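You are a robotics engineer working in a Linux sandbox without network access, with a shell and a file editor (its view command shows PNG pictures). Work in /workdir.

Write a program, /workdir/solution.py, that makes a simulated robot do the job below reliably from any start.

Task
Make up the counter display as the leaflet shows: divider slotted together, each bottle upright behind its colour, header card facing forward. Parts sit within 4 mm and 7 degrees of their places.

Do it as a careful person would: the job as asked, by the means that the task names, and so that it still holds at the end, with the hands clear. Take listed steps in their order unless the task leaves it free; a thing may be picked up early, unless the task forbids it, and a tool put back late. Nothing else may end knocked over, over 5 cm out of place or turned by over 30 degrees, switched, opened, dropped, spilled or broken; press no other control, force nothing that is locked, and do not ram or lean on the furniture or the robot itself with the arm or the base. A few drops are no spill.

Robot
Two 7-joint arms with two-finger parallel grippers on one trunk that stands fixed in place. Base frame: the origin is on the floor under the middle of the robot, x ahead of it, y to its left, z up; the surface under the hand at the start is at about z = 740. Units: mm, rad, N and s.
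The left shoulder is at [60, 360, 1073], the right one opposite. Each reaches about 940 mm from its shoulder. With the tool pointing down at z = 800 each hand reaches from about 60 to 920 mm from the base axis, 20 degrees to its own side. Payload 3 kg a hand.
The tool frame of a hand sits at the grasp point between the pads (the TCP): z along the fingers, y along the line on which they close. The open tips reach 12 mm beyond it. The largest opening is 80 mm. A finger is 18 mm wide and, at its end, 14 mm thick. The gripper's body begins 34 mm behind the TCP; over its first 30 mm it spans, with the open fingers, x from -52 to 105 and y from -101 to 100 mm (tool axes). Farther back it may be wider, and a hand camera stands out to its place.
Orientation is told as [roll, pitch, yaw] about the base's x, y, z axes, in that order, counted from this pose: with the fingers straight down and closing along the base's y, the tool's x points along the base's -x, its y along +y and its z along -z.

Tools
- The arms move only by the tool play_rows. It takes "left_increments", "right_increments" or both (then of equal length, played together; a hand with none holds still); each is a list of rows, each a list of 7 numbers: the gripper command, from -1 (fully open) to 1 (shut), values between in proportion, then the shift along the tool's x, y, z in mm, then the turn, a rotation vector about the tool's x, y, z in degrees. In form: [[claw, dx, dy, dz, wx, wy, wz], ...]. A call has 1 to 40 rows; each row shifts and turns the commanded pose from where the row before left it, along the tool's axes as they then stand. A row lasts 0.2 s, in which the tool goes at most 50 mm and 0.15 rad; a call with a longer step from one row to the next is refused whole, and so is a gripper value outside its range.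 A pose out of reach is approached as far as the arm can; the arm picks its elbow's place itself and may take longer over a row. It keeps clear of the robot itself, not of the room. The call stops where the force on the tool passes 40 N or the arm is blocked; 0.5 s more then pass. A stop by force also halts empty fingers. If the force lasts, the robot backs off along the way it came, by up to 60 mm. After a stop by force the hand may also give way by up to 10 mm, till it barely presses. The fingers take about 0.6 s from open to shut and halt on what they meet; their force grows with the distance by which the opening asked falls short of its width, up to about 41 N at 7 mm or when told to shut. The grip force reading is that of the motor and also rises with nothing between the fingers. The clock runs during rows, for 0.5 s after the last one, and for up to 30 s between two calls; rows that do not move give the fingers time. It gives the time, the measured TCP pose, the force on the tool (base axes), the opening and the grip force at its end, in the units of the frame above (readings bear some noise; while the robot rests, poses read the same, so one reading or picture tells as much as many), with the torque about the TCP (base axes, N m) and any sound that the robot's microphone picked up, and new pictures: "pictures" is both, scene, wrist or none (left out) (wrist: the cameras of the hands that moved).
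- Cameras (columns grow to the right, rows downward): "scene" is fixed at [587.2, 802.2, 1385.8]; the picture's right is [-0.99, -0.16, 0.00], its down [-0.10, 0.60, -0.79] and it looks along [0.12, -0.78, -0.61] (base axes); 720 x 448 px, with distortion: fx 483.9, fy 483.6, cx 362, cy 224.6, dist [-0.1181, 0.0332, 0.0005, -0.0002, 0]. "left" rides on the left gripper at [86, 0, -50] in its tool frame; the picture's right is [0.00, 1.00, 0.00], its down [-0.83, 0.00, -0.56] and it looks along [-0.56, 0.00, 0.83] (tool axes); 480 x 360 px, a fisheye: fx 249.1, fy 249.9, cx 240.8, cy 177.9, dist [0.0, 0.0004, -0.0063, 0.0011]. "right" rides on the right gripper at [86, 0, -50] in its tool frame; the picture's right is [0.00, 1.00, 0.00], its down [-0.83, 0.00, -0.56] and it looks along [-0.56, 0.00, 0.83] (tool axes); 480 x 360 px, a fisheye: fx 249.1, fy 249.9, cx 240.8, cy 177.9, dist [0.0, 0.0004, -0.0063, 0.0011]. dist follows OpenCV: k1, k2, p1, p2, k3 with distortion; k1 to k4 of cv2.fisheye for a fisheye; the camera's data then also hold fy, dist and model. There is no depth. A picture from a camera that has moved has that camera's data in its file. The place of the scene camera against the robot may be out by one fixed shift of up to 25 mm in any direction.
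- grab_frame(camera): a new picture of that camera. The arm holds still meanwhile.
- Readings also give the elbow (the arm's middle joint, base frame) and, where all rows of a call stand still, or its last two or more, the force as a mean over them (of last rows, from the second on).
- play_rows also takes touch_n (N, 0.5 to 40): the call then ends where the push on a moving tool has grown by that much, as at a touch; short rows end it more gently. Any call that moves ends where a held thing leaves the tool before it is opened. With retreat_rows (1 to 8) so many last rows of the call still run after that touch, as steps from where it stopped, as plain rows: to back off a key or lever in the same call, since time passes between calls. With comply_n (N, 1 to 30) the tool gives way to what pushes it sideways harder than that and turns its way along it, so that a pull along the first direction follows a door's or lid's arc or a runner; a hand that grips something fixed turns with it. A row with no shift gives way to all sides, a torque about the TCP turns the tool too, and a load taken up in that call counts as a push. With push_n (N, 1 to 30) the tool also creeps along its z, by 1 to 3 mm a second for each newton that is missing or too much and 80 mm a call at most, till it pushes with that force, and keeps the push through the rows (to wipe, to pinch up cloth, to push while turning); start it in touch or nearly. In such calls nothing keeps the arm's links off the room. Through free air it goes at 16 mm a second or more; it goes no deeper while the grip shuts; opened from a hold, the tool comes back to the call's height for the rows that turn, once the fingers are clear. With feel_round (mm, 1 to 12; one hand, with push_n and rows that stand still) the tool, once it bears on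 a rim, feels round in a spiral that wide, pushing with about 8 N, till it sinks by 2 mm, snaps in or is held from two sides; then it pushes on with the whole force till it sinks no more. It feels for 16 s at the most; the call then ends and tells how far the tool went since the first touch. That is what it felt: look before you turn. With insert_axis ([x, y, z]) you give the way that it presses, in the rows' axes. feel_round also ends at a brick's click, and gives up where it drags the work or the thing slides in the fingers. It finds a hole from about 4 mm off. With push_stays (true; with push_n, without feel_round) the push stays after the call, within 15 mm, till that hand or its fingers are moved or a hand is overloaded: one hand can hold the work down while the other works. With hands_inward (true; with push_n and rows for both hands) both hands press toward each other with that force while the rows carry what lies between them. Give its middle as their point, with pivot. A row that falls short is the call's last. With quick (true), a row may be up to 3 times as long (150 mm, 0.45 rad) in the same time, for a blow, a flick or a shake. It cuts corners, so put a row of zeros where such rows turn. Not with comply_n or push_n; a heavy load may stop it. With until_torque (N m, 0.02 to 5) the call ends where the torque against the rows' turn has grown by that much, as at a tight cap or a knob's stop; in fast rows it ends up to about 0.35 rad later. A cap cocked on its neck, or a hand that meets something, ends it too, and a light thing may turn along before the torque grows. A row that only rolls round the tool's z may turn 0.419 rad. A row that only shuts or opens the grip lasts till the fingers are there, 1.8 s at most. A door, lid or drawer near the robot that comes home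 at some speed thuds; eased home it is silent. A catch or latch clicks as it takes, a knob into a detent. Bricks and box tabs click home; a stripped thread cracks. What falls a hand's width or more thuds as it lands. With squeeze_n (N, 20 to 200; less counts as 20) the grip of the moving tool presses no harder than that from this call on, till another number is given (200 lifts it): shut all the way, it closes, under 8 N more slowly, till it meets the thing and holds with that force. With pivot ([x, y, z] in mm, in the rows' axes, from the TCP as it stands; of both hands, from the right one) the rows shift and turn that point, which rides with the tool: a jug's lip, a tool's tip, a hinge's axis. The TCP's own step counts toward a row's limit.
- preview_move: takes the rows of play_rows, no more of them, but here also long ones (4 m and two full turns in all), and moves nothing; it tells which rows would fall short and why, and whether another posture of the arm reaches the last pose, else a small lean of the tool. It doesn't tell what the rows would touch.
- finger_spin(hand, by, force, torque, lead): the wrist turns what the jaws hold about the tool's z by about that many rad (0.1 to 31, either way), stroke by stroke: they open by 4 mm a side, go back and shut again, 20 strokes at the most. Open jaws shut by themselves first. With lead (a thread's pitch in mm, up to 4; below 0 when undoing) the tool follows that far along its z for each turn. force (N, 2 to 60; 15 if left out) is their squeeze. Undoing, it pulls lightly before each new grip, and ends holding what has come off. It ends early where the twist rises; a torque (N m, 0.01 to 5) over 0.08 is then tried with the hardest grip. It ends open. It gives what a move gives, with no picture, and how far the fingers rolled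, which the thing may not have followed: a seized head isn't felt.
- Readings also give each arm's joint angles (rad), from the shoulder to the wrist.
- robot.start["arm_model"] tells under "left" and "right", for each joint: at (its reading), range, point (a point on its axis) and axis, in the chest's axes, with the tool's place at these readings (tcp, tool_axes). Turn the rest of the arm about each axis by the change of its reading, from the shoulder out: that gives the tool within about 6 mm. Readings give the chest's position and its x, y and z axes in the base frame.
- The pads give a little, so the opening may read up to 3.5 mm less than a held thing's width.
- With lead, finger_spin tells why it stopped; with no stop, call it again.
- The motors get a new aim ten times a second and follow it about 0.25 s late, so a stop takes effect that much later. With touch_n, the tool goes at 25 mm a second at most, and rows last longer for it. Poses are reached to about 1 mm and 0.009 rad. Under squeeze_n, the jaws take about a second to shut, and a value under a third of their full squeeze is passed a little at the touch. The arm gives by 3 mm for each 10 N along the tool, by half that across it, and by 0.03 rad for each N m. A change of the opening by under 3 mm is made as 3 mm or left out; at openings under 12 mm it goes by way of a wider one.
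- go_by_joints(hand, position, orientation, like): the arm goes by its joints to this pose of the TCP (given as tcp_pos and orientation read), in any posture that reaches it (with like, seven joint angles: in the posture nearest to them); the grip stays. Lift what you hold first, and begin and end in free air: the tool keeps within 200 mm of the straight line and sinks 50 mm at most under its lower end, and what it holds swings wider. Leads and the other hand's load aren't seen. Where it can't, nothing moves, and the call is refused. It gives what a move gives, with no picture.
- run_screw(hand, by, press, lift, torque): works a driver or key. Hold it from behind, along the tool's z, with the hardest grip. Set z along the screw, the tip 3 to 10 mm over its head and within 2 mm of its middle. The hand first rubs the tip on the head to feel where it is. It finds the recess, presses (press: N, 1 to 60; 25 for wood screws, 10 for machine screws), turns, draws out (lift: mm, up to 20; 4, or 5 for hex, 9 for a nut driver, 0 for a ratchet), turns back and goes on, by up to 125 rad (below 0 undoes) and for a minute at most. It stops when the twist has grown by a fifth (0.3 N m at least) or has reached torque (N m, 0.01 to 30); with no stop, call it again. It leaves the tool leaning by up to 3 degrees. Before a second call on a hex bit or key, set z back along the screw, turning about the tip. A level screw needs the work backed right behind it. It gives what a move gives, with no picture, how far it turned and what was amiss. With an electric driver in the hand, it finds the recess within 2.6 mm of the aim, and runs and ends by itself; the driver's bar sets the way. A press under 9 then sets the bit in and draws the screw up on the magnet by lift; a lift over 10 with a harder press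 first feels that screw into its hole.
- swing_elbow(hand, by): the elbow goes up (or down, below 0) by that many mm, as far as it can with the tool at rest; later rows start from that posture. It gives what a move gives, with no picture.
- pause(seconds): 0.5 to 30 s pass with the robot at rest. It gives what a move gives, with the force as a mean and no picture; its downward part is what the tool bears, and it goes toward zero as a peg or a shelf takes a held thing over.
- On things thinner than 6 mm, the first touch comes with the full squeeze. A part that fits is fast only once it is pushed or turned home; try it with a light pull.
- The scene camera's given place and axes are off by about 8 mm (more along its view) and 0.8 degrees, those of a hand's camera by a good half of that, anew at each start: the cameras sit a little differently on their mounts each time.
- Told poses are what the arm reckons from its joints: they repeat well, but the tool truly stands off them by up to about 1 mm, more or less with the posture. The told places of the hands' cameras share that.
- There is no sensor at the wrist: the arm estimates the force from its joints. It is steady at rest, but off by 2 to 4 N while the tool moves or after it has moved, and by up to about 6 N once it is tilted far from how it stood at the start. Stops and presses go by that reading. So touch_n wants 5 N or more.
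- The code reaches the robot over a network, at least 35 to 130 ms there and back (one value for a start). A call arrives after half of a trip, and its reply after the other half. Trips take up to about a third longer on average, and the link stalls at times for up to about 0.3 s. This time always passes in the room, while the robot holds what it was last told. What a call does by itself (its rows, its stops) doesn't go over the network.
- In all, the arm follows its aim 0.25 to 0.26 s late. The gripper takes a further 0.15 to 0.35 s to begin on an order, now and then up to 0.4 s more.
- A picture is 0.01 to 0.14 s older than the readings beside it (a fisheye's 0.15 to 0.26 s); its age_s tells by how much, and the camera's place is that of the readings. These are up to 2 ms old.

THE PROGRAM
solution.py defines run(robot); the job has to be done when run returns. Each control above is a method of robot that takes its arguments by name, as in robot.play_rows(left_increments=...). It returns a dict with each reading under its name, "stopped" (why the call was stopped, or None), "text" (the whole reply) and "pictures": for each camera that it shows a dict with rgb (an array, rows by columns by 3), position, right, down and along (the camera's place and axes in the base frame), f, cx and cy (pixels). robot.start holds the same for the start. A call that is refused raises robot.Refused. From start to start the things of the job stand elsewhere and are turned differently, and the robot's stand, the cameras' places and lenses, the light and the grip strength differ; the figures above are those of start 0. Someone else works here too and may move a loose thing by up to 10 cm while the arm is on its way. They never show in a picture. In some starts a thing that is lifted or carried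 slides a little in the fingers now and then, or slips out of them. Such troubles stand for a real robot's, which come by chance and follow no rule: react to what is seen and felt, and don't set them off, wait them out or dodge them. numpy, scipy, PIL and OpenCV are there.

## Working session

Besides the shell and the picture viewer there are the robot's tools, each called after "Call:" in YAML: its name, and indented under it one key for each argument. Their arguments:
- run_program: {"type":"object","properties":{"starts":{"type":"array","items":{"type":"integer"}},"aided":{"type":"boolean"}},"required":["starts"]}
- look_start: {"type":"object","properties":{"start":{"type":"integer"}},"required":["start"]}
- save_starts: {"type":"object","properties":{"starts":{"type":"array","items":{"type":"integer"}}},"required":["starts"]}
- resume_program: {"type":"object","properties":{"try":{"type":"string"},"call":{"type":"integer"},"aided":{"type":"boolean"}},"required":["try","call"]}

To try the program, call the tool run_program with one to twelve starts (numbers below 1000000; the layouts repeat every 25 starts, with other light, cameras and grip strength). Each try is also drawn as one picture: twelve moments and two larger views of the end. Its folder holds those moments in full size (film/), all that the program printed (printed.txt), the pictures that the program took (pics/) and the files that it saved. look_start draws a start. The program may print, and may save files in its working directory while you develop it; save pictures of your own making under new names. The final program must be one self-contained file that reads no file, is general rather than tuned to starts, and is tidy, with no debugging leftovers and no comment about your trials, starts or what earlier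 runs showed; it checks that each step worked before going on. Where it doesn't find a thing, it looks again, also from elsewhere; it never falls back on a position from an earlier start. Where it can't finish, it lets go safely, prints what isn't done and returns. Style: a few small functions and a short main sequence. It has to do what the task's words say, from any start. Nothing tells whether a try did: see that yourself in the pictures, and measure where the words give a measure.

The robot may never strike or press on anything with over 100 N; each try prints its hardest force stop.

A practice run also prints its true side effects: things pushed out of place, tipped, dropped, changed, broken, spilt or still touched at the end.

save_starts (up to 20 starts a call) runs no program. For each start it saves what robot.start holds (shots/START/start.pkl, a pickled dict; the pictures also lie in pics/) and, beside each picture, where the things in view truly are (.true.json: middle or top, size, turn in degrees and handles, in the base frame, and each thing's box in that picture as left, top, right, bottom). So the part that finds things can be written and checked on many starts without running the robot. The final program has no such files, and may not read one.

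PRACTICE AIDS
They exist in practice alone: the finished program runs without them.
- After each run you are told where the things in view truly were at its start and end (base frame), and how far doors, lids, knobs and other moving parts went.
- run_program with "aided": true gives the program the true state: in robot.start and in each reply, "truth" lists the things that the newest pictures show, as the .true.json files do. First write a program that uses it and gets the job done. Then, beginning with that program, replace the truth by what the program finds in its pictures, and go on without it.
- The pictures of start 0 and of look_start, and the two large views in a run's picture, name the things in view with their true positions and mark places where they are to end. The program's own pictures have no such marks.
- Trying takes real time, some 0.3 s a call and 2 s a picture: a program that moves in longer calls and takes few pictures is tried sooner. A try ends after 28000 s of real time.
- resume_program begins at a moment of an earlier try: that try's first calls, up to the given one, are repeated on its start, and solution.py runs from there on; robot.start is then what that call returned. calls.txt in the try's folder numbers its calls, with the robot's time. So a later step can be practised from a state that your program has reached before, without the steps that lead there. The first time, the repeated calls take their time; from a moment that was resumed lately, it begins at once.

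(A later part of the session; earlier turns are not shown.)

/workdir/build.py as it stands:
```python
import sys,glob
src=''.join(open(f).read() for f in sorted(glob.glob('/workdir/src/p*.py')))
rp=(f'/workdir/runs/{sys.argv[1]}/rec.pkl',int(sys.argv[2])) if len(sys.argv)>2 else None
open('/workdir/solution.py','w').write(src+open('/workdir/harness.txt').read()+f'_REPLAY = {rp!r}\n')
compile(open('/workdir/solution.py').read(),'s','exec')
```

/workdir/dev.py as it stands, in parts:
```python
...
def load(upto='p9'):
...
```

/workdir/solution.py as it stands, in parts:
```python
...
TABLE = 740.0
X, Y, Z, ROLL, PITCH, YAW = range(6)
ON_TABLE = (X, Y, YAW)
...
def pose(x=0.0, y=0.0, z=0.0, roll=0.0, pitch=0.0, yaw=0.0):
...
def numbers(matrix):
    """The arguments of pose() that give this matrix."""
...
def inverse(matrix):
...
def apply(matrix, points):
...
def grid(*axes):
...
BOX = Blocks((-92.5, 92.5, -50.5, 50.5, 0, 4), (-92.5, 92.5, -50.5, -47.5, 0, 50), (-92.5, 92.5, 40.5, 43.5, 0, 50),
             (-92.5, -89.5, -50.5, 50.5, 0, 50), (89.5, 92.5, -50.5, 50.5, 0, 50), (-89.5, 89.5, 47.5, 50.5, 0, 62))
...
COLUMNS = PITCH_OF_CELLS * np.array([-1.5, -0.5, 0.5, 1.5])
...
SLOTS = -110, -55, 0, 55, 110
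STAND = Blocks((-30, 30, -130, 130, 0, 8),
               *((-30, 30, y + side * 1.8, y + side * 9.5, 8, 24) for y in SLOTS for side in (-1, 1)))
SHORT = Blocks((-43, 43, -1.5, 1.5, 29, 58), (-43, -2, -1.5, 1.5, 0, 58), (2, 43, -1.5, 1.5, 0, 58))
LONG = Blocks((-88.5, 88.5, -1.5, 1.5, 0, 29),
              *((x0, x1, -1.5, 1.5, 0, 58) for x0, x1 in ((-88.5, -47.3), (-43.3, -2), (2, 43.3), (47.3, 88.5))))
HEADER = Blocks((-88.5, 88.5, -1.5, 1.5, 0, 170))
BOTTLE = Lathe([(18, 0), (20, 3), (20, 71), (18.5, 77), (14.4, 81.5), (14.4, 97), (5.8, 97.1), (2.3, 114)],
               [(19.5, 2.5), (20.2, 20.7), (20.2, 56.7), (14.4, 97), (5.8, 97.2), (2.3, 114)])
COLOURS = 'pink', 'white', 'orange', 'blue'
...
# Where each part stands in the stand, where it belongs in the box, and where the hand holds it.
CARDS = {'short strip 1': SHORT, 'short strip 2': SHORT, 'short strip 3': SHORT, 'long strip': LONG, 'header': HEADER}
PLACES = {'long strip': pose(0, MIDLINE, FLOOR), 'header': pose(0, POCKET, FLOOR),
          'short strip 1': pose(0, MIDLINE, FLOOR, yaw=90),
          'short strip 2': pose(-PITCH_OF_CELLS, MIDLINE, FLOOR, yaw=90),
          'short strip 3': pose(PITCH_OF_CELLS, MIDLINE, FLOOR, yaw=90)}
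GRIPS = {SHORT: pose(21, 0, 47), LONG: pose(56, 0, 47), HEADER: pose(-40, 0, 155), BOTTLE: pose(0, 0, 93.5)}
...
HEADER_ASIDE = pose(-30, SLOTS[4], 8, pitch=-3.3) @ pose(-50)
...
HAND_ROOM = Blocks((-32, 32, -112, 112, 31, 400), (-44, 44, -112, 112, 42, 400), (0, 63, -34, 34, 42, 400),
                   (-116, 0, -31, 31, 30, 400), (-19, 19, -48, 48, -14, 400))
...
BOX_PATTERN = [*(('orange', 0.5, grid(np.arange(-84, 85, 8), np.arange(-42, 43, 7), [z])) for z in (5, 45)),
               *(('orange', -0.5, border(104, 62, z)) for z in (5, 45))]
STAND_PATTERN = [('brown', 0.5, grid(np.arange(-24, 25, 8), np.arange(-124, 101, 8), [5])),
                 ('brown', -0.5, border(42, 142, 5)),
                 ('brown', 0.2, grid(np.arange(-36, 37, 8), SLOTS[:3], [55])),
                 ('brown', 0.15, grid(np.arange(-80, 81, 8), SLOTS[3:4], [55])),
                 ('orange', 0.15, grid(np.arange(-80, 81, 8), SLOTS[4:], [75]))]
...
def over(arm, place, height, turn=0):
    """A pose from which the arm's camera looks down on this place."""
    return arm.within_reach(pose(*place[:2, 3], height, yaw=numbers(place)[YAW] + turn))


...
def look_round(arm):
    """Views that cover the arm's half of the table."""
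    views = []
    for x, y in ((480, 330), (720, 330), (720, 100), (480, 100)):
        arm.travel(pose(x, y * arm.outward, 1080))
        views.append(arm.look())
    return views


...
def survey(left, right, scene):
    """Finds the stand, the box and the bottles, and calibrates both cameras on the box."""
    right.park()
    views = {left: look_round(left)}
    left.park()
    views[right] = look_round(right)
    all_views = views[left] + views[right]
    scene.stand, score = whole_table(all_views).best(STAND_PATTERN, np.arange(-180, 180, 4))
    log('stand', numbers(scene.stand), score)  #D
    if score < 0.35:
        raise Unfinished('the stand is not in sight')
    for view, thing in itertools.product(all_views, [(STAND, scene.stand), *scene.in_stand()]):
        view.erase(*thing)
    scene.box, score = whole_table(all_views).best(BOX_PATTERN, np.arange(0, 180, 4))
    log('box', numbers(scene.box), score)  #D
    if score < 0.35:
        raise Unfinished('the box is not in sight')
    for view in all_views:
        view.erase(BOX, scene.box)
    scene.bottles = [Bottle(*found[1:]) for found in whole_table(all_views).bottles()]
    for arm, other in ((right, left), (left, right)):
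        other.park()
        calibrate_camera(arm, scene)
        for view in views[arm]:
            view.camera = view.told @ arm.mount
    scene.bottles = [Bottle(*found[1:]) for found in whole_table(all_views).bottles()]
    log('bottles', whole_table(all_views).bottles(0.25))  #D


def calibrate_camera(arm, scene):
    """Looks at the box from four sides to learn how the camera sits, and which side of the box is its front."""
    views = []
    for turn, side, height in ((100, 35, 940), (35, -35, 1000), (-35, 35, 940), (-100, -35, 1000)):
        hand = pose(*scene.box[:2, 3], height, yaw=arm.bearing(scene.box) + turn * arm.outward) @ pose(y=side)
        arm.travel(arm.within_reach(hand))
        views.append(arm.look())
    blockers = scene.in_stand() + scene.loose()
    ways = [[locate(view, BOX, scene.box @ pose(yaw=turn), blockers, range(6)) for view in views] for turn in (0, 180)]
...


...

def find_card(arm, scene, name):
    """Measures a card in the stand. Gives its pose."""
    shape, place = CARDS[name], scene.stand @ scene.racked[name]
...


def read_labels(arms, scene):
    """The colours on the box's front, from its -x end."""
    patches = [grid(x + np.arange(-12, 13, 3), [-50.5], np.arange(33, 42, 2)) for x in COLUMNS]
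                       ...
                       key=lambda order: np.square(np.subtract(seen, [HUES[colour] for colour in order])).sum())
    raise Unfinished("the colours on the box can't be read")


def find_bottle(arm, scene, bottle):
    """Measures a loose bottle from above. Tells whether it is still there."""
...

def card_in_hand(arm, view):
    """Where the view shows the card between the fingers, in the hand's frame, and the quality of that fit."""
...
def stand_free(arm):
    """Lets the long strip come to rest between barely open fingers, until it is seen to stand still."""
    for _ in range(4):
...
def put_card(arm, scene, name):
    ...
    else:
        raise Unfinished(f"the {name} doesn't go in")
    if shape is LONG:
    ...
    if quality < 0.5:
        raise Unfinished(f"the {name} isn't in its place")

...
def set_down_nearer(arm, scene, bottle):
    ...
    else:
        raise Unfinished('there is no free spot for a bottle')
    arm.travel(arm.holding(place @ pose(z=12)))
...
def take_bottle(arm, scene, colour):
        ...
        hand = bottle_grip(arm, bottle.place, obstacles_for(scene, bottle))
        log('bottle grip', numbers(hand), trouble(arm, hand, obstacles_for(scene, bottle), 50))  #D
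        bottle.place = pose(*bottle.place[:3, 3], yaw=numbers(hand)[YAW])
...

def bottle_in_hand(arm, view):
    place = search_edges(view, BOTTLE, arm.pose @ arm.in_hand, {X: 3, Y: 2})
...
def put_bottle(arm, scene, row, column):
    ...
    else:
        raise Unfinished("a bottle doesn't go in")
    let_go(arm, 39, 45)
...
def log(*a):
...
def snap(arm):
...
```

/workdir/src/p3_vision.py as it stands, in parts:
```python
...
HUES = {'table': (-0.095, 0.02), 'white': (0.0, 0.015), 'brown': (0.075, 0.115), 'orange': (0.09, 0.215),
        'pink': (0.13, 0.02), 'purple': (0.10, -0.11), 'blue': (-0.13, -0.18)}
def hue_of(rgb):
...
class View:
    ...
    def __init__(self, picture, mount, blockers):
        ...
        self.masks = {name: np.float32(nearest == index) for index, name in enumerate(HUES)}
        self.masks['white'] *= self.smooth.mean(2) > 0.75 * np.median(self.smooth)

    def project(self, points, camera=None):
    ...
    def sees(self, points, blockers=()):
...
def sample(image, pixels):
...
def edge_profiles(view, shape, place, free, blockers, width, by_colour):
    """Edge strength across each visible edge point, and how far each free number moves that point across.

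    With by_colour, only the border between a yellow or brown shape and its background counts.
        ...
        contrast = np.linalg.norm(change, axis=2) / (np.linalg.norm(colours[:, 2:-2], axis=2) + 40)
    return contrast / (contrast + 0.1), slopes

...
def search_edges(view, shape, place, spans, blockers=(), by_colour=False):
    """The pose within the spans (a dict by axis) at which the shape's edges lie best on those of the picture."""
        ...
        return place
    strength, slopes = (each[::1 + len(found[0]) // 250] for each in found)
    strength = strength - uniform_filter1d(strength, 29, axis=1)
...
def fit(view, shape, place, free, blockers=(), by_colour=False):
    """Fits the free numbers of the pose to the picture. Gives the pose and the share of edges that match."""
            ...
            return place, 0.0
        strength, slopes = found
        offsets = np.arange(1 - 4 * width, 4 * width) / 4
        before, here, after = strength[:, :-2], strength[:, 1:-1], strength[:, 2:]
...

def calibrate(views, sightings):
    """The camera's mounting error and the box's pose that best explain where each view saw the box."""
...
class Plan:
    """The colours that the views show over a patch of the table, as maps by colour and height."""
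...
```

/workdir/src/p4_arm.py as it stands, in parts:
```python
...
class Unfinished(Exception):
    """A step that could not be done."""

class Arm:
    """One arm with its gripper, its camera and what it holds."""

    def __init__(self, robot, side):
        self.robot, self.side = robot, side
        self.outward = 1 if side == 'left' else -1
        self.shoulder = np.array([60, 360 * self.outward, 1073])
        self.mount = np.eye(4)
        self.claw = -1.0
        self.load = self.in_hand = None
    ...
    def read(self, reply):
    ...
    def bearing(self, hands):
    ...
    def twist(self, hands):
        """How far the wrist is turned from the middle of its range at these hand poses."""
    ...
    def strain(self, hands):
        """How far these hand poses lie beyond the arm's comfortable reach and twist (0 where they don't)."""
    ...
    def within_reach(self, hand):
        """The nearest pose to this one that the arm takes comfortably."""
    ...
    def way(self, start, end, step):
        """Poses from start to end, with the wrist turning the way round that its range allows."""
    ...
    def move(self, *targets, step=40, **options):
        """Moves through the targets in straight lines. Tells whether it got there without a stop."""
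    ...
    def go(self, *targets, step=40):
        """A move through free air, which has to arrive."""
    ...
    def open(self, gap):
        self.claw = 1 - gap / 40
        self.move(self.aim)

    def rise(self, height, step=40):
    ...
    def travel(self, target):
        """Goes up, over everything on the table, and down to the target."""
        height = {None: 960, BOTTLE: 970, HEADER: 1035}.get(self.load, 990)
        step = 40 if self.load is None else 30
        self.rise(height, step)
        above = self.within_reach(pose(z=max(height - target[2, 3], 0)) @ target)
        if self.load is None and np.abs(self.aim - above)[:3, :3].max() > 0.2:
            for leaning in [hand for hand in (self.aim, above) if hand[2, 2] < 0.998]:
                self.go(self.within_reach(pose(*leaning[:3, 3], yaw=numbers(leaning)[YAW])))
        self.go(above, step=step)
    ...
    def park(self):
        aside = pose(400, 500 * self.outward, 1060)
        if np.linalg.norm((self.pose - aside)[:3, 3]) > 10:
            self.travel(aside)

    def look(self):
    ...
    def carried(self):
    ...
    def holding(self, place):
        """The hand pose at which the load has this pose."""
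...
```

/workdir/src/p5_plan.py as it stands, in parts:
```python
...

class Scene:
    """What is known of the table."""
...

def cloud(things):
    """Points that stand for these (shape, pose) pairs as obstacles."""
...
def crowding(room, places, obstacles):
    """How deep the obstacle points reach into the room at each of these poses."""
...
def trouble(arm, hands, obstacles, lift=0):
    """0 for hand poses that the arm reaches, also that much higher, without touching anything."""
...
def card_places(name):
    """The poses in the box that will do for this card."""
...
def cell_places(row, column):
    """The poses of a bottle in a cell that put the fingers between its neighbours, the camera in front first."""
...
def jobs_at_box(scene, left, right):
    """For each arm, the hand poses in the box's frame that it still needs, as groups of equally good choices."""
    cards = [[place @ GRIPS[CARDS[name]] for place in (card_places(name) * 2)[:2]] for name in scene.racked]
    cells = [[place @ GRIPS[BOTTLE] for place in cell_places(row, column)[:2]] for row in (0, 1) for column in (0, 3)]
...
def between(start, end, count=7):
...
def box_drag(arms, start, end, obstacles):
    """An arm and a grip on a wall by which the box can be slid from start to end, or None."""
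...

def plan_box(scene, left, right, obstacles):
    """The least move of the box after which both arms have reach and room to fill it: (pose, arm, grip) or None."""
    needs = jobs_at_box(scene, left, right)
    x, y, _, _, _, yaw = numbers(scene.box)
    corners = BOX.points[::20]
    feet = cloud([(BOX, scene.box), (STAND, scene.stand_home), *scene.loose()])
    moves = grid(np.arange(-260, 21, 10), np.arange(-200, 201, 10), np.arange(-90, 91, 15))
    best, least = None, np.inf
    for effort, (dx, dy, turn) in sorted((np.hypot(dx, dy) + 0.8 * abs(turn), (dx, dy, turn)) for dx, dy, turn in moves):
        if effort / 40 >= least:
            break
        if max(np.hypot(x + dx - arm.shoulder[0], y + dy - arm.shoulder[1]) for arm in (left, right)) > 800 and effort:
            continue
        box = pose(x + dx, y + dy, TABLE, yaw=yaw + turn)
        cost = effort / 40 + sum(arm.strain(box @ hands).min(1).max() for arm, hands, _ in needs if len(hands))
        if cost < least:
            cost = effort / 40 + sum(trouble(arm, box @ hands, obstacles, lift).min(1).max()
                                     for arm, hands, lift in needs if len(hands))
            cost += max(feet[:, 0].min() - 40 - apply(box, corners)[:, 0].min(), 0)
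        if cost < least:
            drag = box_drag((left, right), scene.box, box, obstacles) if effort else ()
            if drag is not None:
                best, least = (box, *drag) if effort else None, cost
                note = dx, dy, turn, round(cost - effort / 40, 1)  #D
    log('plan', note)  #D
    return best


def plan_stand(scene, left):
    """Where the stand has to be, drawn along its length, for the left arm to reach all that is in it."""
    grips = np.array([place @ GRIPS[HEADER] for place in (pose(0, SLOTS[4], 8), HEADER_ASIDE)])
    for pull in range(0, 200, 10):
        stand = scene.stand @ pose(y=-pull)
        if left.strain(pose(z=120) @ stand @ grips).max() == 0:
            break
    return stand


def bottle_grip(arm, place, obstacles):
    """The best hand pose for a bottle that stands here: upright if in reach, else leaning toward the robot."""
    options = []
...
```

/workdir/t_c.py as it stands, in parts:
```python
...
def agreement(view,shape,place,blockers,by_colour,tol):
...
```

```bash
cd /workdir; python - <<'E'
s=open('src/p3_vision.py').read()
s=s.replace('''def calibrate(views''','''def agreement(view, shape, place, blockers):
    """How well the picture bears out a yellow or brown thing at this pose, along its worse direction (0 to 1)."""
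    shares = []
    for by_colour in (False, True):
        found = edge_profiles(view, shape, place, [X], blockers, 4, by_colour)
        if found is None:
            return 0.0
        strength, _, tangents = found
        near, far = strength[:, 11:22].max(1), strength.max(1) * 0.8 if by_colour else strength[:, [10, 22]].mean(1)
        matched = near > np.maximum(far, 0.2)
        shares.append(min((matched[along].sum() + 2) / (along.sum() + 4) for along in np.abs(tangents.T[:2]) > 0.9))
    return float(np.mean(shares))


def calibrate(views''')
s=s.replace("return contrast / (contrast + 0.1), slopes","return contrast / (contrast + 0.1), slopes, tangents")
s=s.replace("strength, slopes = (each[","strength, slopes, _ = (each[").replace("        strength, slopes = found\n","        strength, slopes, _ = found\n")
s=s.replace('''"""Edge strength across each visible edge point, and how far each free number moves that point across.
''','''"""Edge strength across each visible edge point, how far each free number moves it across, and its direction.
''')
s=s.replace('''        self.masks['white'] *=''','''        self.masks['card'] = self.masks['brown'] + self.masks['orange']
        self.masks['white'] *=''')
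open('src/p3_vision.py','w').write(s)

s=open('src/p4_arm.py').read()
s=s.replace('''class Arm:''','''class Setback(Exception):
    """Something that calls for another attempt at a step."""


class Arm:''')
s=s.replace('''        step = 40 if self.load is None else 30
        self.rise(height, step)
''','''        step = 40 if self.load is None else 30
        offset = np.abs(target - self.aim)
        if offset[:2, 3].max() < 8 and offset[:3, :3].max() < 0.1:
            return self.go(target, step=step)
        self.rise(height, step)
''')
s=s.replace('''        self.claw = 1 - gap / 40
        self.move(self.aim)
''','''        if self.claw != 1 - gap / 40:
            self.claw = 1 - gap / 40
            self.move(self.aim)
''')
s=s.replace('''    def __init__(self, robot, side):
        self.robot, self.side = robot, side
''','''    def __init__(self, robot, side):
        self.robot, self.side, self.other = robot, side, None
''')
s=s.replace('''        """Goes up, over everything on the table, and down to the target."""
''','''        """Goes up, over everything on the table, and down to the target, with the other arm out of the way."""
        if target is not self.aside:
            self.other.park()
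''')
s=s.replace('''        aside = pose(400, 500 * self.outward, 1060)
        if np.linalg.norm((self.pose - aside)[:3, 3]) > 10:
            self.travel(aside)
''','''        if np.linalg.norm((self.pose - self.aside)[:3, 3]) > 10:
            self.travel(self.aside)
''')
s=s.replace('''        self.mount = np.eye(4)
''','''        self.aside = pose(400, 500 * self.outward, 1060)
        self.mount = np.eye(4)
''')
open('src/p4_arm.py','w').write(s)

s=open('src/p5_plan.py').read()
a=s.index('class Scene'); b=s.index('def cloud')
s=s[:a]+'''class Holder:
    """The box or the stand: its pose, and the poses in its frame of the parts that are in it."""

    def __init__(self, name, shape, pattern):
        self.name, self.shape, self.pattern = name, shape, pattern
        self.place = self.home = None
        self.parts = {}

    def contents(self, but=None):
        return [(CARDS.get(name, BOTTLE), self.place @ local) for name, local in self.parts.items() if name != but]

    def things(self, but=None):
        return [(self.shape, self.place)] * (self is not but) + self.contents(but)


class Bottle:
    def __init__(self, colour, position):
        self.colour, self.place = colour, pose(*position, TABLE)


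class Scene:
    """What is known of the table."""

    def __init__(self):
        self.box, self.stand = Holder('box', BOX, BOX_PATTERN), Holder('stand', STAND, STAND_PATTERN)
        self.stand.parts = {name: pose(0, y, 8) for name, y in zip(CARDS, SLOTS)}
        self.bottles = []
        self.labels = self.spots = None

    def loose(self, but=None):
        return [(BOTTLE, bottle.place) for bottle in self.bottles if bottle is not but]

    def things(self, but=None):
        """Everything as (shape, pose) pairs, but for one holder, part or bottle."""
        return self.box.things(but) + self.stand.things(but) + self.loose(but)


'''+s[b:]
s=s.replace("for name in scene.racked]","for name in scene.stand.parts]")
a=s.index('def plan_box'); b=s.index('def bottle_grip')
s=s[:a]+'''def plan_box(scene, left, right, obstacles):
    """The least move of the box after which both arms have reach and room to fill it.

    Gives the trouble that remains, the box's pose, and the arm and grip that slide it there (none: it stays).
    """
    needs = [need for need in jobs_at_box(scene, left, right) if len(need[1])]
    start = scene.box.place
    x, y, _, _, _, yaw = numbers(start)
    front = cloud([(BOX, scene.box.home), (STAND, scene.stand.home), *scene.loose()])[:, 0].min() - 40

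    def remaining(box):
        return (sum(trouble(arm, box @ hands, obstacles, lift).min(1).max() for arm, hands, lift in needs)
                + max(front - apply(box, BOX.points[::20])[:, 0].min(), 0))

    best, least = (start, ()), remaining(start) - 4
    moves = grid(np.arange(-260, 21, 10), np.arange(-200, 201, 10), np.arange(-90, 91, 15))
    efforts = (np.hypot(*moves.T[:2]) + 0.8 * np.abs(moves[:, 2])) / 40
    for effort, (dx, dy, turn) in zip(np.sort(efforts), moves[efforts.argsort()]):
        if effort >= least:
            break
        if max(np.hypot(x + dx - arm.shoulder[0], y + dy - arm.shoulder[1]) for arm in (left, right)) > 800:
            continue
        box = pose(x + dx, y + dy, TABLE, yaw=yaw + turn)
        if effort + sum(arm.strain(box @ hands).min(1).max() for arm, hands, _ in needs) < least:
            cost = effort + remaining(box)
            if cost < least and (drag := box_drag((left, right), start, box, obstacles)):
                best, least = (box, drag), cost
    log('plan', numbers(best[0] @ inverse(pose(x, y, TABLE)))[5] - yaw, (best[0] - start)[:2, 3], remaining(best[0]))  #D
    return remaining(best[0]), *best


def plan_stand(stand, left):
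    """Where the stand has to be, drawn along its length, for the left arm to reach all that is in it."""
    grips = np.array([place @ GRIPS[HEADER] for place in (pose(0, SLOTS[4], 8), HEADER_ASIDE)])
    for pull in (0, *range(20, 220, 10)):
        place = stand.place @ pose(y=-pull)
        if left.strain(pose(z=120) @ place @ grips).max() <= (0 if pull else 5):
            break
    return place


'''+s[b:]
open('src/p5_plan.py','w').write(s)
E
cat > src/p6_find.py <<'E'
# ---------------------------------------------------------------- finding things

def over(arm, place, height, turn=0):
    """A pose from which the arm's camera looks down on this place."""
    return arm.within_reach(pose(*place[:2, 3], height, yaw=numbers(place)[YAW] + turn))


def facing(arm, place):
    """This place, turned along the arm's bearing."""
    return pose(*place[:3, 3], yaw=arm.bearing(place))


def apart(first, second):
    return np.linalg.norm((first - second)[:3, 3])


def locate(view, shape, place, blockers, free=ON_TABLE):
    """Fits a yellow or brown thing that stands near this pose. Gives the pose and how well its outline matches."""
    place = search_edges(view, shape, place, {X: 14, Y: 14, YAW: 4}, blockers, by_colour=True)
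    place, quality = fit(view, shape, place, free, blockers, by_colour=True)
    return fit(view, shape, place, free, blockers)[0], quality


def look_round(arm):
    """Views that cover the arm's half of the table."""
    views = []
    arm.open(80)
    for x, y in ((480, 330), (720, 330), (720, 100), (480, 100)):
        arm.travel(pose(x, y * arm.outward, 1080))
        views.append(arm.look())
    return views


def whole_table(views):
    return Plan(views, (280, -640), (1060, 660), 5)


def erase(views, things):
    for view, thing in itertools.product(views, things):
        view.erase(*thing)


def survey(left, right, scene):
    """Finds the stand, the box and the bottles, and calibrates both cameras on the box."""
    views = {arm: look_round(arm) for arm in (left, right)}
    all_views = views[left] + views[right]
    for holder in (scene.stand, scene.box):
        holder.place, score = whole_table(all_views).best(holder.pattern, np.arange(-180, 180, 4))
        log(holder.name, numbers(holder.place), score)  #D
        if score < 0.35:
            raise Unfinished(f'the {holder.name} is not in sight')
        erase(all_views, holder.things())
    scene.bottles = [Bottle(*found[1:]) for found in whole_table(all_views).bottles()]
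    for arm in (right, left):
        calibrate_camera(arm, scene)
        for view in views[arm]:
            view.camera = view.told @ arm.mount
    scene.bottles = [Bottle(*found[1:]) for found in whole_table(all_views).bottles()]
    log('bottles', *('%s %.2f' % (each[1], each[0]) for each in whole_table(all_views).bottles(0.25)))  #D
    search(left, scene, scene.stand)
    scene.box.home, scene.stand.home = scene.box.place, scene.stand.place
    positions = np.array([bottle.place[:2, 3] for bottle in scene.bottles])
    scene.spots = grid(*(np.arange(low, high, 15) for low, high in zip(positions.min(0), positions.max(0))))


def calibrate_camera(arm, scene):
    """Looks at the box from four sides to learn how the camera sits, and which side of the box is its front."""
    box, views = scene.box, []
    blockers = scene.things(but=box)
    for turn, side, height in ((100, 35, 890), (35, -35, 1040), (-35, 35, 890), (-100, -35, 1040)):
        hand = arm.within_reach(facing(arm, box.place) @ pose(z=height - TABLE, yaw=turn * arm.outward) @ pose(y=side))
        if crowding(HAND_ROOM, hand, cloud(blockers)) > 0:
            hand[2, 3] = 940
        arm.travel(hand)
        views.append(arm.look())
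    ways = [[locate(view, BOX, box.place @ pose(yaw=turn), blockers, range(6)) for view in views] for turn in (0, 180)]
    log('ways', np.array([[each[1] for each in way] for way in ways]))  #D
    sightings = max(ways, key=lambda way: sum(quality for _, quality in way))
    arm.mount, box.place, error = calibrate(views, [place for place, _ in sightings])
    log('mount', numbers(arm.mount), 'box', numbers(box.place), error)  #D


def measure(arm, scene, holder, view, place):
    """Where the view shows the box or the stand near this pose, and how sure that is."""
    holder.place, before = place, holder.place
    blockers = scene.things(but=holder) + arm.carried()
    holder.place = before
    place, _ = locate(view, holder.shape, place, blockers)
    return place, agreement(view, holder.shape, place, blockers)


def search(arm, scene, holder):
    """Looks for the box or the stand from high up, all round the place where it was last seen."""
    views, (x, y, _, _, _, yaw) = [], numbers(holder.place)
    for turn in (0, 50, -50, 100, -100):
        arm.travel(over(arm, facing(arm, holder.place), 1060, turn))
        views.append(arm.look())
        views[-1].blockers += arm.carried()
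        erase(views[-1:], (scene.stand if holder is scene.box else scene.box).things())
        patch = Plan(views, (x - 260, y - 260), (x + 260, y + 260), 4)
        guesses = holder.place, patch.best(holder.pattern, yaw + np.arange(-45, 46, 3))[0]
        place, sureness = max((measure(arm, scene, holder, views[-1], guess) for guess in guesses), key=lambda seen: seen[1])
        log('search', holder.name, numbers(place)[[0, 1, 5]], sureness)  #D
        if sureness > 0.65:
            holder.place = place
            return
    raise Unfinished(f'the {holder.name} is not in sight')


def confirm(arm, scene, holder, hand):
    """Goes to this hand pose and measures the box or the stand from there. Gives the view."""
    for doubt in (0.55, 0):
        arm.travel(hand)
        view, expected = arm.look(), holder.place
        place, sureness = measure(arm, scene, holder, view, expected)
        log('confirm', holder.name, numbers(place)[[0, 1, 5]], 'moved', numbers(inverse(expected) @ place)[[0, 1, 5]], sureness)  #D
        if sureness >= doubt and apart(place, expected) < 7:
            holder.place = place
            return view
        search(arm, scene, holder)
        if apart(holder.place, expected) > 5:
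            break
    raise Setback(f'the {holder.name} is not where it was')


def find_card(arm, scene, holder, name, hand, spans):
    """Measures a card in the box or the stand from this hand pose. Tells whether it is there."""
    view = confirm(arm, scene, holder, hand)
    shape, blockers = CARDS[name], scene.things(but=name)
    place = search_edges(view, shape, holder.place @ holder.parts[name], spans, blockers)
    place, quality = fit(view, shape, place, {X, Y, *spans}, blockers)
    log('find_card', name, numbers(inverse(holder.place) @ place), quality)  #D
    if quality > 0.45:
        holder.parts[name] = inverse(holder.place) @ place
    return quality > 0.45


def read_labels(arms, scene):
    """The colours on the box's front, from its -x end."""
    patches = [grid(x + np.arange(-12, 13, 3), [-51.5], np.arange(33, 42, 2)) for x in COLUMNS]
    hues = [np.empty((0, 2))] * len(patches)
    for turn in (0, 35, -35, 60, -60):
        hand = scene.box.place @ pose(y=-50, yaw=90 + turn) @ pose(-60, 0, 200)
        arm = min(arms, key=lambda arm: arm.strain(hand))
        view = confirm(arm, scene, scene.box, arm.within_reach(hand))
        for index, patch in enumerate(patches):
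            points = apply(scene.box.place, patch)
            points = points[view.sees(points, scene.things())]
            if len(points):
                hues[index] = np.r_[hues[index], hue_of(sample(view.smooth, view.project(points)[None])[0])]
        if min(map(len, hues)) > 15:
            seen = [np.median(each, axis=0) for each in hues]
            log('labels', np.array(seen).ravel() * 100)  #D
            return min(itertools.permutations(COLOURS),
                       key=lambda order: np.square(np.subtract(seen, [HUES[colour] for colour in order])).sum())
    raise Unfinished("the colours on the box can't be read")


def find_bottles(arm, scene):
    """Looks over the table anew for the loose bottles."""
    views = look_round(arm)
    erase(views, scene.box.things() + scene.stand.things())
    scene.bottles = [Bottle(*found[1:]) for found in whole_table(views).bottles()]
    log('bottles', *('%s %.2f %s' % (each[1], each[0], each[2]) for each in whole_table(views).bottles(0.25)))  #D


def find_bottle(arm, scene, bottle, hand):
    """Measures a loose bottle from this hand pose."""
    arm.travel(hand)
    view, xy = arm.look(), bottle.place[:2, 3]
    near = [position for _, colour, position in Plan([view], xy - 80, xy + 80, 2).bottles(0.25)
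            if colour == bottle.colour and np.linalg.norm(position - xy) < 25]
    log('find_bottle', bottle.colour, xy, Plan([view], xy - 80, xy + 80, 2).bottles(0.2))  #D
    if near:
        blockers = scene.things(but=bottle)
        place = pose(*near[0], TABLE, yaw=numbers(hand)[YAW]) @ pose(7)
        for span in (12, 4):
            place = search_edges(view, BOTTLE, place, {X: span, Y: 5}, blockers)
        place, quality = fit(view, BOTTLE, place, (X, Y), blockers)
        log('   at', place[:2, 3], quality)  #D
        if quality > 0.4:
            bottle.place = place
            return
    find_bottles(arm, scene)
    raise Setback(f'a {bottle.colour} bottle is not where it was')


E
cat > src/p7_job.py <<'E'
# ---------------------------------------------------------------- handling

def close_on(arm, hand, thickness):
    """Comes down along the fingers onto this pose and grips something that thick."""
    start, gap = arm.aim, 40 * (1 - arm.claw)
    arm.go(hand @ pose(z=(inverse(hand) @ start)[2, 3]), step=15)
    if arm.move(hand, step=10, touch_n=8):
        arm.open(0)
        if max(thickness - 4, 1) < arm.gap < thickness + 1.5:
            return
        arm.open(gap)
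    arm.go(start, step=15)
    raise Setback('a grip missed')


def let_go(arm, gap, clearance):
    arm.open(gap)
    arm.load = None
    arm.go(arm.aim @ pose(z=clearance), step=12)


def grip_holder(arm, scene, holder, grip, thickness):
    """Grips what is at this pose in the frame of the box or the stand, after a last look from just above it."""
    arm.open(thickness + 19)
    confirm(arm, scene, holder, holder.place @ grip @ pose(z=35))
    close_on(arm, holder.place @ grip, thickness)


def slide(arm, scene, holder, goal, grip, thickness):
    """Slides the box or the stand over the table."""
    confirm(arm, scene, holder, over(arm, holder.place, 945, numbers(grip)[YAW]))
    grip_holder(arm, scene, holder, grip, thickness)
    arm.move(*(between(holder.place, goal)[1:] @ grip), step=14)
    x, y, _, _, _, yaw = numbers(arm.pose @ inverse(grip))
    holder.place = pose(x, y, TABLE, yaw=yaw)
    let_go(arm, thickness + 19, 35)
    confirm(arm, scene, holder, over(arm, holder.place, 945, numbers(grip)[YAW]))


def make_room(left, right, scene):
    """Slides the box and the stand to where the arms can work on them."""
    stand = scene.stand
    goal = plan_stand(stand, left)
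    on_stand = [(STAND, pose()), (HEADER, HEADER_ASIDE), *((CARDS[name], local) for name, local in stand.parts.items())]
    for _ in range(3):
        obstacles = cloud(scene.loose() + [(shape, base @ local) for shape, local in on_stand for base in (stand.place, goal)])
        remaining, place, drag = plan_box(scene, left, right, obstacles)
        if remaining < 6:
            break
        bottle = min((each for each in scene.bottles if each.colour in COLOURS), key=lambda each: apart(each.place, place))
        grip_bottle(right, scene, bottle)
        set_down(right, scene, bottle, keep_from=place)
    if drag:
        slide(drag[0], scene, scene.box, place, drag[1], 3)
    if apart(goal, stand.place) > 10:
        slide(left, scene, stand, goal, pose(0, SLOTS[0], 48), 3)


def take_card(arm, scene, name):
    stand, shape = scene.stand, CARDS[name]
    spot = stand.place @ stand.parts[name] @ pose(-20 if shape is HEADER else 10, -15)
    arm.open(80)
    if not find_card(arm, scene, stand, name, over(arm, spot, 1030 if shape is HEADER else 945, 45), {X: 8, ROLL: 3}):
        raise Setback(f'the {name} is not in its slot')
    grip_holder(arm, scene, stand, stand.parts[name] @ GRIPS[shape], 3)
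    x, _, z, _, pitch, _ = numbers(inverse(arm.pose) @ stand.place @ stand.parts[name])
    arm.load, arm.in_hand = shape, pose(x, 0, z, pitch=pitch)


def header_aside(arm, scene):
    """Slides the header along its slot, out of the way of the hand that takes the strips."""
    take_card(arm, scene, 'header')
    upright = scene.stand.place @ pose(0, SLOTS[4], 9.5)
    aside = scene.stand.place @ HEADER_ASIDE @ pose(z=0.5, roll=-1)
    arm.move(*(arm.holding(place) for place in (upright, upright @ pose(-80), aside)), step=8)
    let_go(arm, 22, 35)
    scene.stand.parts['header'] = HEADER_ASIDE @ pose(roll=-2)


def card_in_hand(arm, view):
    """Measures how the held card sits between the fingers."""
    place = search_edges(view, arm.load, arm.pose @ arm.in_hand, {Y: 3, YAW: 1.5})
    place, quality = fit(view, arm.load, place, (Y, YAW))
    full, q2 = fit(view, arm.load, place, (X, Y, Z, PITCH, YAW))  #D
    log('card_in_hand', numbers(inverse(arm.pose) @ place), quality, numbers(inverse(place) @ full), q2)  #D
    arm.in_hand = inverse(arm.pose) @ place


# Ways into the box as (x, y, z, pitch) of a card's leading lower corner, counted from where it ends. That corner dips
# in first and finds its wall. A short strip straddles the long one beside its notch until it is in, so that this
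# can't fall. The header finds the box's raised back.
WAYS_IN = {LONG: [(-2.5, 0, 54, 4), (-2.5, 0, 39, 4), (2.5, 0, 39, 4), (2.3, 0, 39, 0), (1.5, 0, 33, 0), (1.5, 0, 3, 0)],
           SHORT: [(0, 9, 61, 4), (0, 9, 50, 4), (-1.5, 9, 48, 4), (-1.5, 9, 43, 4), (2.5, 9, 43, 4), (2.3, 9, 43, 0),
                   (1.5, 9, 35, 0), (1.5, 0, 35, 0), (1.5, 0, 3, 0)],
           HEADER: [(-2.5, -1.5, 64, 2), (-2.5, -1.5, 49, 2), (-2.5, 1.5, 49, 2), (-2.5, 1, 42, 2), (2.5, 0.5, 42, 2),
                    (2, 0.5, 42, 0), (1, 0, 35, 0), (1, 0, 3, 0)]}


def lower_card(arm, place):
    """Lowers the held card into the box. Tells whether it came down to the floor."""
    end = np.sign(GRIPS[arm.load][0, 3])
    corner = pose(end * arm.load.half_length)
    first, *way = (arm.holding(place @ corner @ pose(end * x, y, z, pitch=end * pitch) @ inverse(corner))
                   for x, y, z, pitch in WAYS_IN[arm.load])
    arm.go(first, step=15)
    snap(arm)  #D
    if arm.move(*way, step=4, touch_n=7):
        arm.move(pose(z=-7) @ way[-1], step=1.5, touch_n=5)
    log('seated', numbers(inverse(place) @ arm.pose @ arm.in_hand))  #D
    snap(arm)  #D
    return (inverse(place) @ arm.pose @ arm.in_hand)[2, 3] < 2.5


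def tilt_between_fingers(arm):
    view, upright = arm.look(), arm.pose @ arm.in_hand
    place, quality = fit(view, LONG, search_edges(view, LONG, upright, {ROLL: 4}), (ROLL, YAW))
    log('tilt', numbers(inverse(upright) @ place)[ROLL], quality)  #D
    return numbers(inverse(upright) @ place)[ROLL]


def stand_free(arm):
    """Lets the long strip come to rest between barely open fingers, until it is seen to stand still."""
    for _ in range(4):
        arm.open(4)
        arm.robot.pause(seconds=2)
        arm.open(8)
        if all(abs(tilt_between_fingers(arm)) < 1 for _ in range(3)):
            return
        arm.open(0)


def easiest(arm, scene, places, grip):
    """Of these poses in the box, the one at which the hand has the most reach and room."""
    obstacles = cloud(scene.stand.things() + scene.loose())
    hands = scene.box.place @ np.array(places) @ grip
    return places[(trouble(arm, hands, obstacles, 130) + np.arange(len(places)) / 100).argmin()]


def put_card(arm, scene, name):
    box, shape = scene.box, CARDS[name]
    local = easiest(arm, scene, card_places(name), GRIPS[shape])
    if shape is SHORT:
        local = pose(*(box.parts['long strip'] - PLACES['long strip'])[:2, 3].clip(-0.8, 0.8)) @ local
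    take_card(arm, scene, name)
    arm.go(pose(z=30) @ arm.aim, step=10)
    del scene.stand.parts[name]
    for attempt in range(4):
        card_in_hand(arm, confirm(arm, scene, box, arm.holding(box.place @ local @ pose(z=125 if shape is HEADER else 75))))
        if lower_card(arm, box.place @ local):
            break
        arm.go(pose(z=TABLE + 80 - (arm.pose @ arm.in_hand)[2, 3]) @ arm.aim, step=6)
    else:
        raise Unfinished(f"the {name} doesn't go in")
    if shape is LONG:
        stand_free(arm)
    let_go(arm, 16, 35)
    arm.open(80)
    box.parts[name] = local
    turn = numbers(local)[YAW] + (45 if arm.twist(arm.aim) < 0 else -45)
    if not find_card(arm, scene, box, name, over(arm, box.place, 1000 if shape is HEADER else 920, turn), {X: 3, Y: 4, YAW: 2}):
        raise Unfinished(f"the {name} isn't in its place")


def grip_bottle(arm, scene, bottle):
    """Grips a loose bottle by its cap, after a last look from just above it."""
    arm.open(48)
    find_bottle(arm, scene, bottle, over(arm, facing(arm, bottle.place), 930))
    hand = bottle_grip(arm, bottle.place, cloud(scene.things(but=bottle)))
    log('bottle grip', numbers(hand), trouble(arm, hand, cloud(scene.things(but=bottle)), 50))  #D
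    expected = bottle.place
    find_bottle(arm, scene, bottle, hand @ pose(z=45))
    if apart(bottle.place, expected) > 8:
        raise Setback('a bottle is not where it was')
    close_on(arm, pose(*(bottle.place - expected)[:2, 3]) @ hand, 28.8)
    x, _, z, _, pitch, _ = numbers(inverse(arm.pose) @ bottle.place)
    arm.load, arm.in_hand = BOTTLE, pose(x, 0, z, pitch=pitch)


def set_down(arm, scene, bottle, keep_from):
    """Stands the held bottle on the nearest free spot that the upright hand reaches, well away from a place."""
    obstacles = cloud(scene.things(but=bottle))
    turn = numbers(bottle.place)[YAW] - arm.bearing(bottle.place)
    for xy in sorted(scene.spots, key=lambda xy: np.linalg.norm(xy - bottle.place[:2, 3])):
        place = facing(arm, pose(*xy, TABLE)) @ pose(yaw=turn)
        if (apart(place, keep_from) > 230 and np.linalg.norm(obstacles[:, :2] - xy, axis=1).min() > 45
                and arm.strain(pose(z=60) @ facing(arm, place) @ GRIPS[BOTTLE]) == 0
                and trouble(arm, arm.holding(place), obstacles, 50) == 0):
            break
    else:
        raise Unfinished('there is no free spot for a bottle')
    arm.travel(arm.holding(place @ pose(z=12)))
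    arm.move(arm.holding(place @ pose(z=-6)), step=2, touch_n=5)
    let_go(arm, 48, 45)
    bottle.place = place


def bottle_in_hand(arm, view):
    place = search_edges(view, BOTTLE, arm.pose @ arm.in_hand, {X: 3, Y: 2})
    place, quality = fit(view, BOTTLE, place, (X, Y))
    full, q2 = fit(view, BOTTLE, place, (X, Y, Z, ROLL, PITCH))  #D
    log('bottle_in_hand', numbers(inverse(arm.pose) @ place), quality, numbers(inverse(place) @ full), q2)  #D
    arm.in_hand = inverse(arm.pose) @ place


def put_bottle(arm, scene, row, column):
    box, colour = scene.box, scene.labels[column]
    bottles = [each for each in scene.bottles if each.colour == colour]
    if not bottles:
        find_bottles(arm, scene)
        raise Setback(f'no {colour} bottle is in sight')
    bottle = min(bottles, key=lambda each: np.linalg.norm(each.place[:3, 3] - arm.shoulder))
    grip_bottle(arm, scene, bottle)
    if arm.in_hand[2, 2] < 0.999:
        set_down(arm, scene, bottle, keep_from=box.place)
        grip_bottle(arm, scene, bottle)
    scene.bottles.remove(bottle)
    local = easiest(arm, scene, cell_places(row, column), GRIPS[BOTTLE])
    bottle_in_hand(arm, confirm(arm, scene, box, arm.holding(box.place @ local @ pose(z=130))))
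    for attempt in range(4):
        bottle_in_hand(arm, confirm(arm, scene, box, arm.holding(box.place @ local @ pose(z=66))))
        place = box.place @ local
        if arm.move(*(arm.holding(place @ pose(z=z)) for z in (63, 4)), step=5, touch_n=7):
            arm.move(arm.holding(place @ pose(z=-5)), step=2, touch_n=5)
        log('seated', numbers(inverse(place) @ arm.pose @ arm.in_hand))  #D
        if (inverse(place) @ arm.pose @ arm.in_hand)[2, 3] < 3:
            break
    else:
        raise Unfinished("a bottle doesn't go in")
    let_go(arm, 40, 45)
    box.parts[row, column] = local


def stand_back(arm, scene):
    """Slides the empty stand back to where it stood."""
    if apart(scene.stand.place, scene.stand.home) > 25:
        slide(arm, scene, scene.stand, scene.stand.home, pose(0, SLOTS[0], 26), 19)


def persist(step, *arguments):
    """Does a step, anew after each setback."""
    for _ in range(5):
        try:
            return step(*arguments)
        except Setback as setback:
            reason = setback
            log('SETBACK', setback)  #D
    raise Unfinished(reason)


def run(robot):
    left, right, scene = Arm(robot, 'left'), Arm(robot, 'right'), Scene()
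    left.other, right.other = right, left
    survey(left, right, scene)
    persist(make_room, left, right, scene)
    scene.labels = persist(read_labels, (left, right), scene)
    log(scene.labels)  #D
    persist(header_aside, left, scene)
    for name in ('long strip', 'short strip 1', 'short strip 2', 'short strip 3'):
        persist(put_card, left, scene, name)
    for row, column in itertools.product(range(2), range(4)):
        persist(put_bottle, right, scene, row, column)
    persist(put_card, left, scene, 'header')
    persist(stand_back, left, scene)
    left.park()
    log('DONE')  #D
E
sed -i 's/place, quality = fit(view, shape, place, {X, Y, \*spans}, blockers)/place, quality = fit(view, shape, place, sorted({X, Y, *spans}), blockers)/' src/p6_find.py
python - <<'E'
s=open('/workdir/harness.txt').read()
s=s.replace("    arm.look()\n    log('snap')","    arm.robot.grab_frame(camera=arm.side)\n    log('snap')")
open('/workdir/harness.txt','w').write(s)
E
python build.py; python -m pyflakes solution.py 2>&1 | head
```

```text
python3.13: No module named pyflakes
```

Call:
run_program:
  starts: [0,1]
  aided: true

```text
start 0: the program ran to its end; ended at 760 s after 537 calls; force stops 0; side effects: none; picture: runs/017_start0/film.png
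truly, at the start (base frame, mm): counter box middle [808.0, 113.0, 771.0], turned -12.0 degrees; long divider strip middle [765.0, 358.0, 777.0], turned -76.0 degrees; short divider strip middle [605.0, 318.0, 777.0], turned -76.0 degrees; short divider strip middle [659.0, 332.0, 777.0], turned -76.0 degrees; short divider strip middle [712.0, 345.0, 777.0], turned -76.0 degrees; header card middle [817.0, 371.0, 833.0], turned -76.0 degrees; blue display bottle middle [670.0, -41.0, 797.0], turned -144.0 degrees; white display bottle middle [588.0, -137.0, 797.0], turned -75.0 degrees; pink display bottle middle [623.0, -311.0, 797.0], turned -90.0 degrees; orange display bottle middle [734.0, -136.0, 797.0], turned -116.0 degrees; blue display bottle middle [740.0, -295.0, 797.0], turned -93.0 degrees; white display bottle middle [889.0, -102.0, 797.0], turned -61.0 degrees; orange display bottle middle [860.0, -213.0, 797.0], turned -103.0 degrees; pink display bottle middle [904.0, -302.0, 797.0], turned -80.0 degrees; purple display bottle middle [725.0, -232.0, 797.0], turned -67.0 degrees; strip stand middle [712.0, 345.0, 752.0], turned -76.0 degrees
truly, at the end (base frame, mm): counter box middle [661.0, 89.0, 771.0], turned -43.0 degrees; long divider strip middle [659.0, 86.0, 773.0], turned 137.0 degrees; short divider strip middle [659.0, 86.0, 773.0], turned 47.0 degrees; short divider strip middle [626.0, 118.0, 773.0], turned 47.0 degrees; short divider strip middle [691.0, 55.0, 773.0], turned 47.0 degrees; header card middle [692.0, 122.0, 829.0], turned -43.0 degrees; blue display bottle middle [693.0, 23.0, 801.0], turned -171.0 degrees; white display bottle middle [659.0, 119.0, 801.0], turned -98.0 degrees; pink display bottle middle [625.0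, 149.0, 801.0], turned -95.0 degrees; orange display bottle middle [691.0, 87.0, 801.0], turned -135.0 degrees; blue display bottle middle [724.0, 56.0, 801.0], turned -73.0 degrees; white display bottle middle [627.0, 86.0, 801.0], turned -78.0 degrees; orange display bottle middle [660.0, 53.0, 801.0], turned -113.0 degrees; pink display bottle middle [594.0, 116.0, 801.0], turned -84.0 degrees

start 1: the program ran to its end; ended at 94 s after 62 calls; force stops 0; side effects: none; picture: runs/017_start1/film.png
truly, at the start (base frame, mm): counter box middle [808.0, 72.0, 771.0], turned -19.0 degrees; long divider strip middle [784.0, 254.0, 777.0], turned -75.0 degrees; short divider strip middle [624.0, 211.0, 777.0], turned -75.0 degrees; short divider strip middle [677.0, 225.0, 777.0], turned -75.0 degrees; short divider strip middle [731.0, 240.0, 777.0], turned -75.0 degrees; header card middle [835.0, 268.0, 833.0], turned -75.0 degrees; blue display bottle middle [764.0, -75.0, 797.0], turned 147.0 degrees; white display bottle middle [656.0, -202.0, 797.0], turned -86.0 degrees; pink display bottle middle [565.0, -374.0, 797.0], turned -99.0 degrees; orange display bottle middle [670.0, -98.0, 797.0], turned -97.0 degrees; blue display bottle middle [693.0, -419.0, 797.0], turned -62.0 degrees; white display bottle middle [846.0, -209.0, 797.0], turned -87.0 degrees; orange display bottle middle [733.0, -186.0, 797.0], turned -128.0 degrees; pink display bottle middle [887.0, -395.0, 797.0], turned -47.0 degrees; purple display bottle middle [725.0, -282.0, 797.0], turned -67.0 degrees; strip stand middle [731.0, 240.0, 752.0], turned -75.0 degrees
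truly, at the end (base frame, mm): counter box middle [808.0, 72.0, 771.0], turned -19.0 degrees; long divider strip middle [784.0, 254.0, 777.0], turned -75.0 degrees; short divider strip middle [624.0, 211.0, 777.0], turned -75.0 degrees; short divider strip middle [677.0, 225.0, 777.0], turned -75.0 degrees; short divider strip middle [731.0, 240.0, 777.0], turned -75.0 degrees; header card middle [835.0, 268.0, 833.0], turned -75.0 degrees; blue display bottle middle [764.0, -75.0, 797.0], turned 147.0 degrees; white display bottle middle [656.0, -202.0, 797.0], turned -86.0 degrees; pink display bottle middle [565.0, -374.0, 797.0], turned -99.0 degrees; orange display bottle middle [670.0, -98.0, 797.0], turned -97.0 degrees; blue display bottle middle [693.0, -419.0, 797.0], turned -62.0 degrees; white display bottle middle [846.0, -209.0, 797.0], turned -87.0 degrees; orange display bottle middle [733.0, -186.0, 797.0], turned -128.0 degrees; pink display bottle middle [887.0, -395.0, 797.0], turned -47.0 degrees; strip stand middle [731.0, 240.0, 752.0], turned -75.0 degrees
 array to reduction operation minimum which has no identity
```

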